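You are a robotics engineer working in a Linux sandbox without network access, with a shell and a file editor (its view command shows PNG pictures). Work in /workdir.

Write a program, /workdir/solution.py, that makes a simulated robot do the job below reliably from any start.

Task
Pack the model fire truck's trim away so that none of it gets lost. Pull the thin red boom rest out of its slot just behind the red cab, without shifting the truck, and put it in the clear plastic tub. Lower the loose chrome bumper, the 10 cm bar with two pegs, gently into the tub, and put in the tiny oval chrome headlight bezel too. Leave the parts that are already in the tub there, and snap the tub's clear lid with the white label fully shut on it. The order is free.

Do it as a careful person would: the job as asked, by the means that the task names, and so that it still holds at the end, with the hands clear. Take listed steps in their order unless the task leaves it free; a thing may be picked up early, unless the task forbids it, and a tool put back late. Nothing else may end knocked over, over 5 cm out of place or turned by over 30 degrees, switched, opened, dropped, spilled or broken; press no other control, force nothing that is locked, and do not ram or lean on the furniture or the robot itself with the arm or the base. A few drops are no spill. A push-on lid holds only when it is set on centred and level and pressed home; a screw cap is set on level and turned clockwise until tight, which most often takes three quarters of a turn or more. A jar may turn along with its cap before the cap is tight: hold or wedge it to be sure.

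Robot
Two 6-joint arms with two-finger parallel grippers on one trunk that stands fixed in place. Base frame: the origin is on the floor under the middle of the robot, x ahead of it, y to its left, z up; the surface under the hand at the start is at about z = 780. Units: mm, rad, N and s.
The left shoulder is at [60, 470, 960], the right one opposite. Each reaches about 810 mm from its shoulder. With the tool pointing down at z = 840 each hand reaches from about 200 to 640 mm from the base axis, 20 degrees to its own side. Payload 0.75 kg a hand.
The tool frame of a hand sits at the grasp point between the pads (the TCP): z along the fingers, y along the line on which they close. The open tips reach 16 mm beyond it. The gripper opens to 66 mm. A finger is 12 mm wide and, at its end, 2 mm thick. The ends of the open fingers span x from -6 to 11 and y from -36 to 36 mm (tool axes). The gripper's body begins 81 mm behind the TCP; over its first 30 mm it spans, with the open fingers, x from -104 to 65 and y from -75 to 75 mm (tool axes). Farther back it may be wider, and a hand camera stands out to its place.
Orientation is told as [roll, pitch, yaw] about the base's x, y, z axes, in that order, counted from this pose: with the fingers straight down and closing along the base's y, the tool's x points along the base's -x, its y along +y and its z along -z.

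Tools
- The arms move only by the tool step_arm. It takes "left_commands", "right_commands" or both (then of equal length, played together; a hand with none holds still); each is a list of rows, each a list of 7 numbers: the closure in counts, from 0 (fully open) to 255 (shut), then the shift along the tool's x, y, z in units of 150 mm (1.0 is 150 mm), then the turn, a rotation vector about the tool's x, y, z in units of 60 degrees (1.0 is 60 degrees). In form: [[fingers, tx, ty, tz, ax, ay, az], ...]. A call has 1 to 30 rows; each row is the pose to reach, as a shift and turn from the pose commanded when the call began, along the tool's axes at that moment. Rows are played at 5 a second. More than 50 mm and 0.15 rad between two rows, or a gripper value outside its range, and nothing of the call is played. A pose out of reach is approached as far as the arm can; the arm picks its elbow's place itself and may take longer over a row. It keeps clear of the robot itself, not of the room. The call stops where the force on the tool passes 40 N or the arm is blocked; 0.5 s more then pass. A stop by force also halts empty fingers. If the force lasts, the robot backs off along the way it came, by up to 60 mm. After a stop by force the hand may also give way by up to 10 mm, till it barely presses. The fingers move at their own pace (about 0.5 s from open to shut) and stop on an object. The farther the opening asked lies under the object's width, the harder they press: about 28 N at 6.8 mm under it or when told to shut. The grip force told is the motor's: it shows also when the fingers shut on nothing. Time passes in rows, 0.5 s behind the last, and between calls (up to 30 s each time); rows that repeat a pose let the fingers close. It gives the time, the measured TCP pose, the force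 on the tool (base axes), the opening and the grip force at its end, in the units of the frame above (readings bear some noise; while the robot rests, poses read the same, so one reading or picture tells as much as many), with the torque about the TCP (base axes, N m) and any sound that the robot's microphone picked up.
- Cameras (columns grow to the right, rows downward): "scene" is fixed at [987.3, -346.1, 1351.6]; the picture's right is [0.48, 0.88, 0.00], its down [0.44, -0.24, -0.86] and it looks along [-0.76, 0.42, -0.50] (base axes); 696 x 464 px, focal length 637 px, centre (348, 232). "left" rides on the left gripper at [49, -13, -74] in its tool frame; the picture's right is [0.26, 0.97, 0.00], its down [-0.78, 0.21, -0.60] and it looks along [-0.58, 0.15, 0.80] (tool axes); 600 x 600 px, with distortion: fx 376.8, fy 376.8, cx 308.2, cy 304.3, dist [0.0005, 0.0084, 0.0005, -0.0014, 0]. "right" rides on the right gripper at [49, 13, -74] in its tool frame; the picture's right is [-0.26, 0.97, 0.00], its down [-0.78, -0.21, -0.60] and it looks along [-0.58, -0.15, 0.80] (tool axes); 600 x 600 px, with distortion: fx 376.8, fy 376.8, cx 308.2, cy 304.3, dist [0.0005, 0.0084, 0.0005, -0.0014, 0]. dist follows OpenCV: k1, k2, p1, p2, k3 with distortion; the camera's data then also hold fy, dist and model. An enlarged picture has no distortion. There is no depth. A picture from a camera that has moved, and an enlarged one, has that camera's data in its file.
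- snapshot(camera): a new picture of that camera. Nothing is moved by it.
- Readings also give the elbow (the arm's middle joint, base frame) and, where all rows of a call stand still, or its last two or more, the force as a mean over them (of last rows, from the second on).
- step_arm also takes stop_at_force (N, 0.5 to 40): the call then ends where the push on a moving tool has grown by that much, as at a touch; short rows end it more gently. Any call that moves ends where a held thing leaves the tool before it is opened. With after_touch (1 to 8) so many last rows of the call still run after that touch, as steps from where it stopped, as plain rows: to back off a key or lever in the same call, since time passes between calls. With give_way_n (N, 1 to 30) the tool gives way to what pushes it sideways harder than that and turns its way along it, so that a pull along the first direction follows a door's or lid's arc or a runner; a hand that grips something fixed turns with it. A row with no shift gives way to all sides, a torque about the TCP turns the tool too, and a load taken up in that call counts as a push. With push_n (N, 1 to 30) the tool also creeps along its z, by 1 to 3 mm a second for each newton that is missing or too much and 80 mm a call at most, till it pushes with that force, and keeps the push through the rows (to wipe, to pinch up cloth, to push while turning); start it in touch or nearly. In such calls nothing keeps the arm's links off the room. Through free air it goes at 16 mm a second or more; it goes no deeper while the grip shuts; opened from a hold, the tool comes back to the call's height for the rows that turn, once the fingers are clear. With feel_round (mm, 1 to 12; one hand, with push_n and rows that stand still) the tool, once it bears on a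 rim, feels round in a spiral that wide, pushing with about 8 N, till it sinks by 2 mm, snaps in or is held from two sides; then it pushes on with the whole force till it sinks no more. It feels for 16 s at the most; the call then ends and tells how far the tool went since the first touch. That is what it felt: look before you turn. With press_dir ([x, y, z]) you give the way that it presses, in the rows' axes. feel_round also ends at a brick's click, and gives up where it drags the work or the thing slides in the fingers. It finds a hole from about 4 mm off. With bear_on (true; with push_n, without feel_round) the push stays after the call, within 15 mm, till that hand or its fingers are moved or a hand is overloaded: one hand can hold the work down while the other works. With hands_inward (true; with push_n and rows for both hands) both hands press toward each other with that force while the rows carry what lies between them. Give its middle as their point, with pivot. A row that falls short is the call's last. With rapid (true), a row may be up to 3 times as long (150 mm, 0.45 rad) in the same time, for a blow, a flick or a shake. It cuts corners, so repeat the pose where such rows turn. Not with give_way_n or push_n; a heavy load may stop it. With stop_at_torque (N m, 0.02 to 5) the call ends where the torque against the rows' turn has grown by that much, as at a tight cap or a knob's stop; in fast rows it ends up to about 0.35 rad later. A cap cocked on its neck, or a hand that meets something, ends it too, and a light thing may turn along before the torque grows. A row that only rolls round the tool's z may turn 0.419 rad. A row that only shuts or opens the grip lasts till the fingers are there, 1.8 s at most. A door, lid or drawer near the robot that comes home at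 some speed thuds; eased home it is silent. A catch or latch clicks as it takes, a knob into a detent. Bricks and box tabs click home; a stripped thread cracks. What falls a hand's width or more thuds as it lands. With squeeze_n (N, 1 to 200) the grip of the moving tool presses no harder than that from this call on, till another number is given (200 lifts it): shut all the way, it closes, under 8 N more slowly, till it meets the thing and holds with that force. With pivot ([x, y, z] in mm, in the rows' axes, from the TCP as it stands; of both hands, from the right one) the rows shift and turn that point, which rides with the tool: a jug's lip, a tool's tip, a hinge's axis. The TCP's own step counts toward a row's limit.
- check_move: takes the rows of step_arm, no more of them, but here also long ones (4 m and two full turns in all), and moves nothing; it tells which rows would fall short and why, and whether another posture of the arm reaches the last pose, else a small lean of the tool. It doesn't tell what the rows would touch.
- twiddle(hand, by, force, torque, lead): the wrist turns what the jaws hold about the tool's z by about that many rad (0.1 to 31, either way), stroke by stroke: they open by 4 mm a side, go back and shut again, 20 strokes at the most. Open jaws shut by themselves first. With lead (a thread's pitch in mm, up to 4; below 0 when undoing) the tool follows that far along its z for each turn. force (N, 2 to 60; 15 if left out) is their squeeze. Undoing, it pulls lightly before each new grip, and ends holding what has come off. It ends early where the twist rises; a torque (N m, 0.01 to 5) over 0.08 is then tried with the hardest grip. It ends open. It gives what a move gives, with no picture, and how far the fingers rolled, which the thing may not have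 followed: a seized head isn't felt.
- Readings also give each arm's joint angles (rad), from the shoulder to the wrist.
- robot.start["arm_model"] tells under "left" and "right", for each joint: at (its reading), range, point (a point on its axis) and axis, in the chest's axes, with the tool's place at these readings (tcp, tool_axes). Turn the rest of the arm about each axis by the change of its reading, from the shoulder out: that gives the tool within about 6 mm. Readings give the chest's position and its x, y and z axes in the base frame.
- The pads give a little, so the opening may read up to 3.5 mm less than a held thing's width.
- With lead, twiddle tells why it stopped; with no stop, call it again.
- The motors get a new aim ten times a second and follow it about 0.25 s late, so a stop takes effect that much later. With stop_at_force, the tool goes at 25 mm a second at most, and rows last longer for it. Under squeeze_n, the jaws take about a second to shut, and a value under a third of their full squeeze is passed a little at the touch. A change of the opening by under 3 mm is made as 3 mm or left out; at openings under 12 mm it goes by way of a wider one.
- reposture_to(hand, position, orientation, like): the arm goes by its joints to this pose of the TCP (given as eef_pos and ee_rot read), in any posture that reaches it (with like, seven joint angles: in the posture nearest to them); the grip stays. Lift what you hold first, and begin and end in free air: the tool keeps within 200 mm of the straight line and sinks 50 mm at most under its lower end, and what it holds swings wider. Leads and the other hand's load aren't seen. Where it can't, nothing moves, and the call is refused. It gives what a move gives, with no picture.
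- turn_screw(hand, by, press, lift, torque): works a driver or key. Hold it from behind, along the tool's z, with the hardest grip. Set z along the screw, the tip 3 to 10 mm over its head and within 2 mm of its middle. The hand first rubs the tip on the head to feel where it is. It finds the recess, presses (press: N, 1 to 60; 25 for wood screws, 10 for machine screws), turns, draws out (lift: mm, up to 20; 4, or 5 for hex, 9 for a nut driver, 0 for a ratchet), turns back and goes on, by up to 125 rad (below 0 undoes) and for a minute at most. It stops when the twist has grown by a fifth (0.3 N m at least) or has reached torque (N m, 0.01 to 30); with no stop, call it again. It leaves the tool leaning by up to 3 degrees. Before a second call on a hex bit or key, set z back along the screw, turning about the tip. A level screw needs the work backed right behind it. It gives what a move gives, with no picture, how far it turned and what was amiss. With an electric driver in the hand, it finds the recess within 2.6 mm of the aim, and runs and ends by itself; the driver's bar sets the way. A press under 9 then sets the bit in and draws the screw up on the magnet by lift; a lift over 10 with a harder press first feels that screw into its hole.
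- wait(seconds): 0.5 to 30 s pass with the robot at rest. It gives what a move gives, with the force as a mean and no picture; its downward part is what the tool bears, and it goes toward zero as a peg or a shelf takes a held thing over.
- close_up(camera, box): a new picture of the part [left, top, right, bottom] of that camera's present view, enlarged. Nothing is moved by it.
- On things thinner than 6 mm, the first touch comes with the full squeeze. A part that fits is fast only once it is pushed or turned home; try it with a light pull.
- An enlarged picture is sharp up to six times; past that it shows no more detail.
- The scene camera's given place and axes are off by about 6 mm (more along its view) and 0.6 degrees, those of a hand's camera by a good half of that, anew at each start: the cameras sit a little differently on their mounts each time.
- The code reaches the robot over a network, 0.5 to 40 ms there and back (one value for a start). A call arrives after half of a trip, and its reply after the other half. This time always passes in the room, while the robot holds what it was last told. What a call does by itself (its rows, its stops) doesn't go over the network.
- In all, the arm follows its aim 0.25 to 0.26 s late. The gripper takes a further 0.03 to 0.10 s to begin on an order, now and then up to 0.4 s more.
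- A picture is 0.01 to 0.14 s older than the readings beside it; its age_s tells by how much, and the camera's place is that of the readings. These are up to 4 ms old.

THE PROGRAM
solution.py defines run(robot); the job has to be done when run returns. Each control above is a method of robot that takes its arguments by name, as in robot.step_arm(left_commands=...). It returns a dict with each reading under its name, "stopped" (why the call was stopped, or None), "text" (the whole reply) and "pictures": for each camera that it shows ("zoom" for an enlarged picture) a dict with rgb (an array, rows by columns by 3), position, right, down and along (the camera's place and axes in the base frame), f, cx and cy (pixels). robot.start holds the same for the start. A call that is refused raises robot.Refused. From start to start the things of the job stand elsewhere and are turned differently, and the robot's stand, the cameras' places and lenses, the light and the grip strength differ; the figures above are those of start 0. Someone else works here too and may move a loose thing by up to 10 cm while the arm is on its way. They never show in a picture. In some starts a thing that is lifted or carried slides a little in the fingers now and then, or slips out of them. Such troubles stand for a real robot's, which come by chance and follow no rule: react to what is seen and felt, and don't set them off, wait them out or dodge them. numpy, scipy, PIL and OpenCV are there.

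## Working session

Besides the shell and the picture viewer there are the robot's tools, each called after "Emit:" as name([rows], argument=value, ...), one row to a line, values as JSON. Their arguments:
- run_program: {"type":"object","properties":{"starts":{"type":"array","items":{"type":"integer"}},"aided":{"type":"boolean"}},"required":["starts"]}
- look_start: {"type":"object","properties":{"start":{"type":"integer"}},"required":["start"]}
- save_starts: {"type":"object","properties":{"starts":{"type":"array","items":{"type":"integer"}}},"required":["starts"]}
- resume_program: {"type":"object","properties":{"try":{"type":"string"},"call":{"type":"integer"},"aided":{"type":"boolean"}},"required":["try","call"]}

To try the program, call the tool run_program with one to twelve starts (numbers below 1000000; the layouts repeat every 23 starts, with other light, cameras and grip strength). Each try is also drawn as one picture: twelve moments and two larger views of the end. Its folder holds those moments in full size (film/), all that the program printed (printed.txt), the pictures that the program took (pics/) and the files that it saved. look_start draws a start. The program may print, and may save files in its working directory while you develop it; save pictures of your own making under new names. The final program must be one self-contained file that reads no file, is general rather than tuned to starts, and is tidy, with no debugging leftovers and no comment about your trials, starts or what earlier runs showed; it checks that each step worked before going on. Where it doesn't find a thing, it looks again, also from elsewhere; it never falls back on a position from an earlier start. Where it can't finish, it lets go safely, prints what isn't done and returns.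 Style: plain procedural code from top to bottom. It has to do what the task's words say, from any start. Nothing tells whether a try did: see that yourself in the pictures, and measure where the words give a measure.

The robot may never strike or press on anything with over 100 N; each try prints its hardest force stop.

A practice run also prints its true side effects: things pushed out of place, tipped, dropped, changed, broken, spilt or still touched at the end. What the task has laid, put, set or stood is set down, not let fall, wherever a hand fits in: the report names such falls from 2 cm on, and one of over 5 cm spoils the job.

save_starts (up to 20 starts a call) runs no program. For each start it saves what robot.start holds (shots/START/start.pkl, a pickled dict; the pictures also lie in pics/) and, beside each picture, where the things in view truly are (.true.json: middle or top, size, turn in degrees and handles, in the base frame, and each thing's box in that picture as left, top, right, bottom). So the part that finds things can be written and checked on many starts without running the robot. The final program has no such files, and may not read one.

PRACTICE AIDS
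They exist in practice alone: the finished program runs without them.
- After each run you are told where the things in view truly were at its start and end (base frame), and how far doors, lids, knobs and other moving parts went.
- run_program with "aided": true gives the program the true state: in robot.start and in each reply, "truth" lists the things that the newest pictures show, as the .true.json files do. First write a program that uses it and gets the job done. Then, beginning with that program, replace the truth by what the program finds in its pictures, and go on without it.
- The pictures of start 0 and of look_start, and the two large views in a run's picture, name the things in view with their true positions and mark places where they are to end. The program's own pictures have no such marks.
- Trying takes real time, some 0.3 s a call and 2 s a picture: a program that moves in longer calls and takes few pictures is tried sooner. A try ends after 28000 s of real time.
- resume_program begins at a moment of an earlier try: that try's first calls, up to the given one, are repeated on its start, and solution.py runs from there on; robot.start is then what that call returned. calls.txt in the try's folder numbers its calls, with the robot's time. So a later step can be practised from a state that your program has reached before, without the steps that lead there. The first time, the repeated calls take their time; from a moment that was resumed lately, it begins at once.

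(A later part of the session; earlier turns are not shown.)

```bash
cd /workdir; ls; ls src; wc -l src/*; cat dev/build.sh; grep -n "GRIPS" -A14 src/75_plan.py | head -60; grep -n "def has_slid" -A40 src/80_parts.py
```

```text
__pycache__
dev
pics
runs
shots
solution.py
solution_035.py
src
src_035
src_before_tidy
start0
10_geom.py
20_view.py
25_hand.py
30_rim.py
40_move.py
50_calib.py
60_parts.py
70_seek.py
75_plan.py
80_parts.py
85_lid.py
90_main.py
  157 src/10_geom.py
  130 src/20_view.py
   54 src/25_hand.py
  129 src/30_rim.py
  224 src/40_move.py
  157 src/50_calib.py
  117 src/60_parts.py
  119 src/70_seek.py
  127 src/75_plan.py
  305 src/80_parts.py
  208 src/85_lid.py
   42 src/90_main.py
 1769 total
#!/bin/bash
# usage: build.sh [experiment.py ...]
cd /workdir
if [ -n "$1" ]; then (cat src/*.py dev/devlog.py; for f in "$@"; do cat dev/$f; done) > solution.py; else cat src/*.py > solution.py; fi
cat src/*.py dev/devlog.py > dev/sol.py
python3 -m py_compile solution.py && wc -l solution.py
17:GRIPS = {"bumper": (grip_of(14.6, 27.0), grip_of(26.6, 38.0, offset=20.0, turn=90)),
18-         "bumper on its front": (grip_of(10.0, 36.0, depth=2.0),),
19-         "bezel": (grip_of(7.5, 19.0), grip_of(15.0, 26.0, turn=90),
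20-                   grip_of(11.0, 22.0, turn=35), grip_of(11.0, 22.0, turn=-35)),
21-         "boom rest": (grip_of(17.7, 30.0), grip_of(36.0, 47.0, turn=90))}
22-
23-
24-def clearance(world, points):
25-    """How far these points stay from the tub and the truck."""
26-    local = apply(inverse(world.places["tub"]), points)
27-    beside = -depth_inside(TUB_RIM, local) + 7 * np.clip(1 - local[:, 2] / 40, 0, 1) - 1
28-    gap = np.maximum(beside, local[:, 2] - TUB_HEIGHT).min()
29-    local = apply(inverse(world.truck), points)
30-    return min(gap, np.maximum(TRUCK_BOX[0] - local, local - TRUCK_BOX[1]).max(1).min())
31-
152:def has_slid(arm):
153-    """Whether the load has moved in the fingers; if so, its new place is noted.
154-
155-    A part that has rolled over hangs lower, by a thin edge. A slide along the bumper shows in the tan
156-    strip on its top: toward the camera, that ends against dark chrome."""
157-    if arm.opening < 0.6 * arm.load.width:
158-        arm.load.width, arm.load.held = arm.opening, shifted(arm.load.held, (0, 0, ROLLED_OVER))
159-        return True
160-    if arm.load.name != "bumper" or abs(arm.load.held[0, 0]) < 0.7:
161-        return False
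162-    view, side = snapshot(arm), np.sign(arm.load.held[0, 0])
163-    along, across = np.meshgrid(np.arange(-24, 52, 0.5), np.linspace(0, 5, 5))
164-    points = np.stack([side * along, across, np.full(along.shape, LOOKS["bumper"].face)], -1)
165-    red = sample(view.rgb[..., 0].astype(np.float32), project(view, apply(tool_now(arm) @ arm.load.held, points)))
166-    runs = np.lib.stride_tricks.sliding_window_view(np.median(np.log(red + 20), 0), 60)
167-    contrast = np.nan_to_num(runs[:, :54].min(1) - runs[:, 56:].max(1))
168-    slide = along[0, contrast.argmax() + 55] - STRIP_END
169-    if contrast.max() < 0.3 or abs(slide) < 2.5:
170-        return False
171-    arm.load.held = arm.load.held @ flat_pose(side * slide, 0, 0, 0)
172-    return True
173-
174-
175-def stow(world, arm):
176-    """Lifts the load, lowers it to a free spot of the tub's floor and lets go. Tells whether it got there.
177-
178-    A load that this arm can't bring to the tub is to be put back nearer to it, for the other arm."""
179-    spot = resting_place(world, arm, arm.load)
180-    if not lift_clear(world, arm):
181-        return False
182-    if not spot:
183-        way = world.places["tub"][:3, 3] - levelled(arm.load.source)[:3, 3]
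184-        arm.load.source = shifted(arm.load.source, unit(way) * np.clip(np.linalg.norm(way) - 190, 0, 120))
185-        return False
186-    for _ in range(5):
187-        make_way(world, arm)
188-        if spot and tub_in_place(world):
189-            now, tool = tool_now(arm), world.places["tub"] @ spot[1]
190-            height = max(carrying_height(arm, each) for each in (now, tool))
191-            up, over = (shifted(each, max(height - each[2, 3], 0) * UP) for each in (now, tool))
192-            move(arm, up, up, over, step=20, rest=2)
```

```bash
cd /workdir; sed -n 1,22p src/75_plan.py; sed -n 175,305p src/80_parts.py; cat src/90_main.py
```

```text
# ---------------------------------------------------------------- where the hand fits

TUB_HEIGHT, TUB_FLARE, LOAD_HEIGHT = 51.0, 0.1, 27.0
TRUCK_BOX = np.array([(-56.0, -300.0, 0.0), (56.0, 300.0, 100.0)])     # about the boom rest's slot
HOVER = 66.0                    # height over the table at which a thing passes over the tub
LEANS = [(0.0, 0.0)] + [(lean * DEG, toward * DEG) for lean in (8, 16, 24, 32) for toward in range(0, 360, 45)]


def grip_of(width, opening, depth=0.0, offset=0.0, turn=0.0):
    """A part's width between the fingers, their opening before they shut, their tips' height and their place on it."""
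    return SimpleNamespace(width=width, opening=opening, depth=depth, spot=flat_pose(0, offset, turn * DEG, 0))


# Each part is gripped across its middle; where there is no room for that, by its pegs, its ends or askew.
GRIPS = {"bumper": (grip_of(14.6, 27.0), grip_of(26.6, 38.0, offset=20.0, turn=90)),
         "bumper on its front": (grip_of(10.0, 36.0, depth=2.0),),
         "bezel": (grip_of(7.5, 19.0), grip_of(15.0, 26.0, turn=90),
                   grip_of(11.0, 22.0, turn=35), grip_of(11.0, 22.0, turn=-35)),
         "boom rest": (grip_of(17.7, 30.0), grip_of(36.0, 47.0, turn=90))}

def stow(world, arm):
    """Lifts the load, lowers it to a free spot of the tub's floor and lets go. Tells whether it got there.

    A load that this arm can't bring to the tub is to be put back nearer to it, for the other arm."""
    spot = resting_place(world, arm, arm.load)
    if not lift_clear(world, arm):
        return False
    if not spot:
        way = world.places["tub"][:3, 3] - levelled(arm.load.source)[:3, 3]
        arm.load.source = shifted(arm.load.source, unit(way) * np.clip(np.linalg.norm(way) - 190, 0, 120))
        return False
    for _ in range(5):
        make_way(world, arm)
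        if spot and tub_in_place(world):
            now, tool = tool_now(arm), world.places["tub"] @ spot[1]
            height = max(carrying_height(arm, each) for each in (now, tool))
            up, over = (shifted(each, max(height - each[2, 3], 0) * UP) for each in (now, tool))
            move(arm, up, up, over, step=20, rest=2)
            if holding(arm) and has_slid(arm):
                spot = resting_place(world, arm, arm.load)
                continue
            if holding(arm):
                arrive(arm, shifted(tool, UP), -UP, tries=1)
            if holding(arm) and abs(fingers_off(arm, tool)[2]) < 12 and tub_in_place(world):
                nudge(arm, -2.0 * UP, step=1.0)
                let_go(arm, arm.load.release)
                return True
            move(arm, over, step=12)
        if not (holding(arm) and inspect_tub(world) and holding(arm)):
            return False
        spot = resting_place(world, arm, arm.load)
    return False


def grip_where_seen(world, views, name):
    """Grips a part at one of the places where these pictures seem to show it. Gives the arm, or None."""
    for place in likely_places(world, views, name):
        arm = grip_lying(world, name, place)
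        if arm:
            return arm
    return None


def stray_patch(world, view, name):
    """The pose of the largest patch of the part's colour near its last place and in front of the truck; or None."""
    grid = plan_grid(shifted(world.last_seen, 12 * UP), (120, 120), 1.0)
    shown = ndimage.binary_closing(np.nan_to_num(LOOKS[name].cue(plan_picture(view, grid), 1.0)) > 0.5, iterations=2)
    shown &= lying_free(world, grid) & (grid[..., 0] > NEAREST)
    shown &= apply(inverse(world.truck), grid)[..., 0] < TRUCK_BOX[0, 0]
    labels, count = ndimage.label(ndimage.binary_opening(shown))
    points = max((grid[labels == k] for k in range(1, count + 1)), key=len, default=())
    if len(points) < 80:
        return None
    length = np.linalg.eigh(np.cov(points[:, :2].T))[1][:, 1]
    return flat_pose(*points[:, :2].mean(0), np.arctan2(length[1], length[0]))


def lay_flat(world, place):
    """Sweeps shut fingers across a part that has come to stand on edge or to lean on the tub."""
    for along, side in product((0, 12, -12, 24, -24, 36, -36), (1, -1)):
        stroke = 80 * side * place[:3, 1]
        arm, tool = fingertips_for(world, apply(place, (along, -30 * side, 10)), stroke)
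        fingers = np.vstack([apply(shifted(tool, share * stroke), hand_points(0.0)) for share in np.linspace(0, 1, 9)])
        if np.isfinite(strain(arm, tool)) and clearance(world, fingers) > 1:
            make_way(world, arm)
            travel(arm, shifted(tool, HOVER * UP))
            set_fingers(arm, 0.0)
            move(arm, tool, shifted(tool, stroke), shifted(tool, stroke + HOVER * UP), step=8)
            return


def pick(world, name):
    """Grips the part: where it was last seen, else wherever a new search shows it. Gives the arm, or None."""
    arm = None
    if name == "boom rest":
        arm = grip_in_slot(world)
        if not arm and world.last_seen is None and find_truck(world):
            arm = grip_in_slot(world)
    elif world.last_seen is None:
        arm = grip_where_seen(world, world.first_views, name)
    for turn in (0, 70, -70, 0):
        if not arm and world.last_seen is not None:
            place = world.last_seen[:3, 3]
            view = look_down(world, arms_for(world, place)[0], place, 340, turn * DEG)
            arm = view and grip_where_seen(world, [view], name)
            if view and not arm and name == "bumper":
                arm = grip_where_seen(world, [view], "bumper on its front")
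            patch = stray_patch(world, view, name) if view and turn and not arm and name != "bezel" else None
            if patch is not None:
                lay_flat(world, patch)
    for sweep in SURVEYS:
        if not arm:
            survey(world, *sweep)
            arm = grip_where_seen(world, world.views, name)
    return arm


def pack(world, name):
    """Puts one part into the tub. Tells whether it is then seen there."""
    before, world.last_seen = world.taken, None
    area = sum(cv2.contourArea(shape.astype(np.float32)) for shape in LOOKS[name].shapes)

    def seen_in_tub():
        return inspect_tub(world) and np.sum(world.taken & ~ndimage.binary_dilation(before, iterations=3)) > 50

    for _ in range(6):
        arm = pick(world, name)
        if not arm:
            break
        stowed = stow(world, arm)
        if not (stowed or holding(arm)):
            print(f"The {name} slipped out of the fingers.")
        world.last_seen = levelled(tool_now(arm))
        put_back(world, arm)
        if seen_in_tub() and (stowed or world.taken.sum() - before.sum() > 0.8 * area):
            return True
    return world.last_seen is not None and seen_in_tub()


def put_back(world, arm):
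    """Sets a load that is still in the hand down where it came from, or, if that was the truck, on the table."""
    if holding(arm):
        tool = arm.load.source @ inverse(arm.load.held)
        if tilt_of(arm.load.source) > 45 * DEG:
            tool[:2, 3] = 400, SHOULDER[arm.hand][1]
            tool = shifted(tool, (TABLE - apply(tool @ arm.load.held, hull_of(arm.load.name))[:, 2].min()) * UP)
        make_way(world, arm)
        travel(arm, shifted(tool, RUN_UP * UP), max(tool[2, 3] + RUN_UP, tool_now(arm)[2, 3]), step=20)
        arrive(arm, tool, -UP, tries=1)
        world.last_seen = levelled(tool)
        let_go(arm, arm.load.release)


# ---------------------------------------------------------------- the job

def get_bearings(world):
    """Finds the tub, the lid and the truck, and learns the arms' errors. Tells whether the work can begin."""
    for sweep in SURVEYS:
        survey(world, *sweep)
        if len(world.places) == 2:
            if not calibrate(world):
                return False
            world.first_views = [renewed(view) for view in world.views]
            return find_truck(world) and inspect_tub(world)
    return False


def do_job(world, undone):
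    """Packs the parts and shuts the tub, striking each step off the list when it is seen to be done.

    The lid goes on even if a part is missing, so that the others stay safe."""
    if not get_bearings(world):
        return
    for name in ("bumper", "boom rest", "bezel"):
        if pack(world, name):
            undone.remove(name)
    if shut_tub(world):
        undone.remove("lid")


def run(robot):
    world = SimpleNamespace(robot=robot, arms={hand: new_arm(robot, hand) for hand in SHOULDER}, places={},
                            sightings=[], views=[], first_views=[], last_seen=None, truck=None, taken=None,
                            afar_error=None)
    undone = ["bumper", "boom rest", "bezel", "lid"]
    try:
        do_job(world, undone)
    except (robot.Refused, ValueError, cv2.error) as trouble:
        print("Stopped:", trouble)
    for arm in world.arms.values():
        put_back(world, arm)
        park(arm)
    print("Not done: " + ", ".join(undone) if undone else "The trim is in the tub and the lid is shut.")
```

```bash
cd /workdir; sed -i 's/GRIPS = {"bumper": (grip_of(14.6, 27.0), grip_of(26.6, 38.0, offset=20.0, turn=90)),/GRIPS = {"bumper": (grip_of(14.6, 27.0, depth=1.0), grip_of(26.6, 38.0, offset=20.0, turn=90)),/' src/75_plan.py
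sed -i 's/abs(slide) < 2.5:/abs(slide) < 4:/' src/80_parts.py
grep -n 'GRIPS = ' src/75_plan.py src_035/75_plan.py; grep -n 'abs(slide)' src/80_parts.py
dev/build.sh; awk 'length>120' solution.py; grep -n -i -E 'truth|open\(|pickle|trace|debug|start [0-9]|run [0-9]|imwrite|np\.save' solution.py; grep -n "print(" solution.py; python3 -m pyflakes solution.py 2>/dev/null
```

```text
src/75_plan.py:17:GRIPS = {"bumper": (grip_of(14.6, 27.0, depth=1.0), grip_of(26.6, 38.0, offset=20.0, turn=90)),
src_035/75_plan.py:17:GRIPS = {"bumper": (grip_of(14.6, 27.0, depth=2.0), grip_of(26.6, 38.0, offset=20.0, turn=90)),
169:    if contrast.max() < 0.3 or abs(slide) < 4:
1769 solution.py
55:    return axis * np.arctan2(sine, (np.trace(rotation) - 1) / 2) / max(sine, 1e-12)
1500:            print(f"The {name} slipped out of the fingers.")
1765:        print("Stopped:", trouble)
1769:    print("Not done: " + ", ".join(undone) if undone else "The trim is in the tub and the lid is shut.")
```

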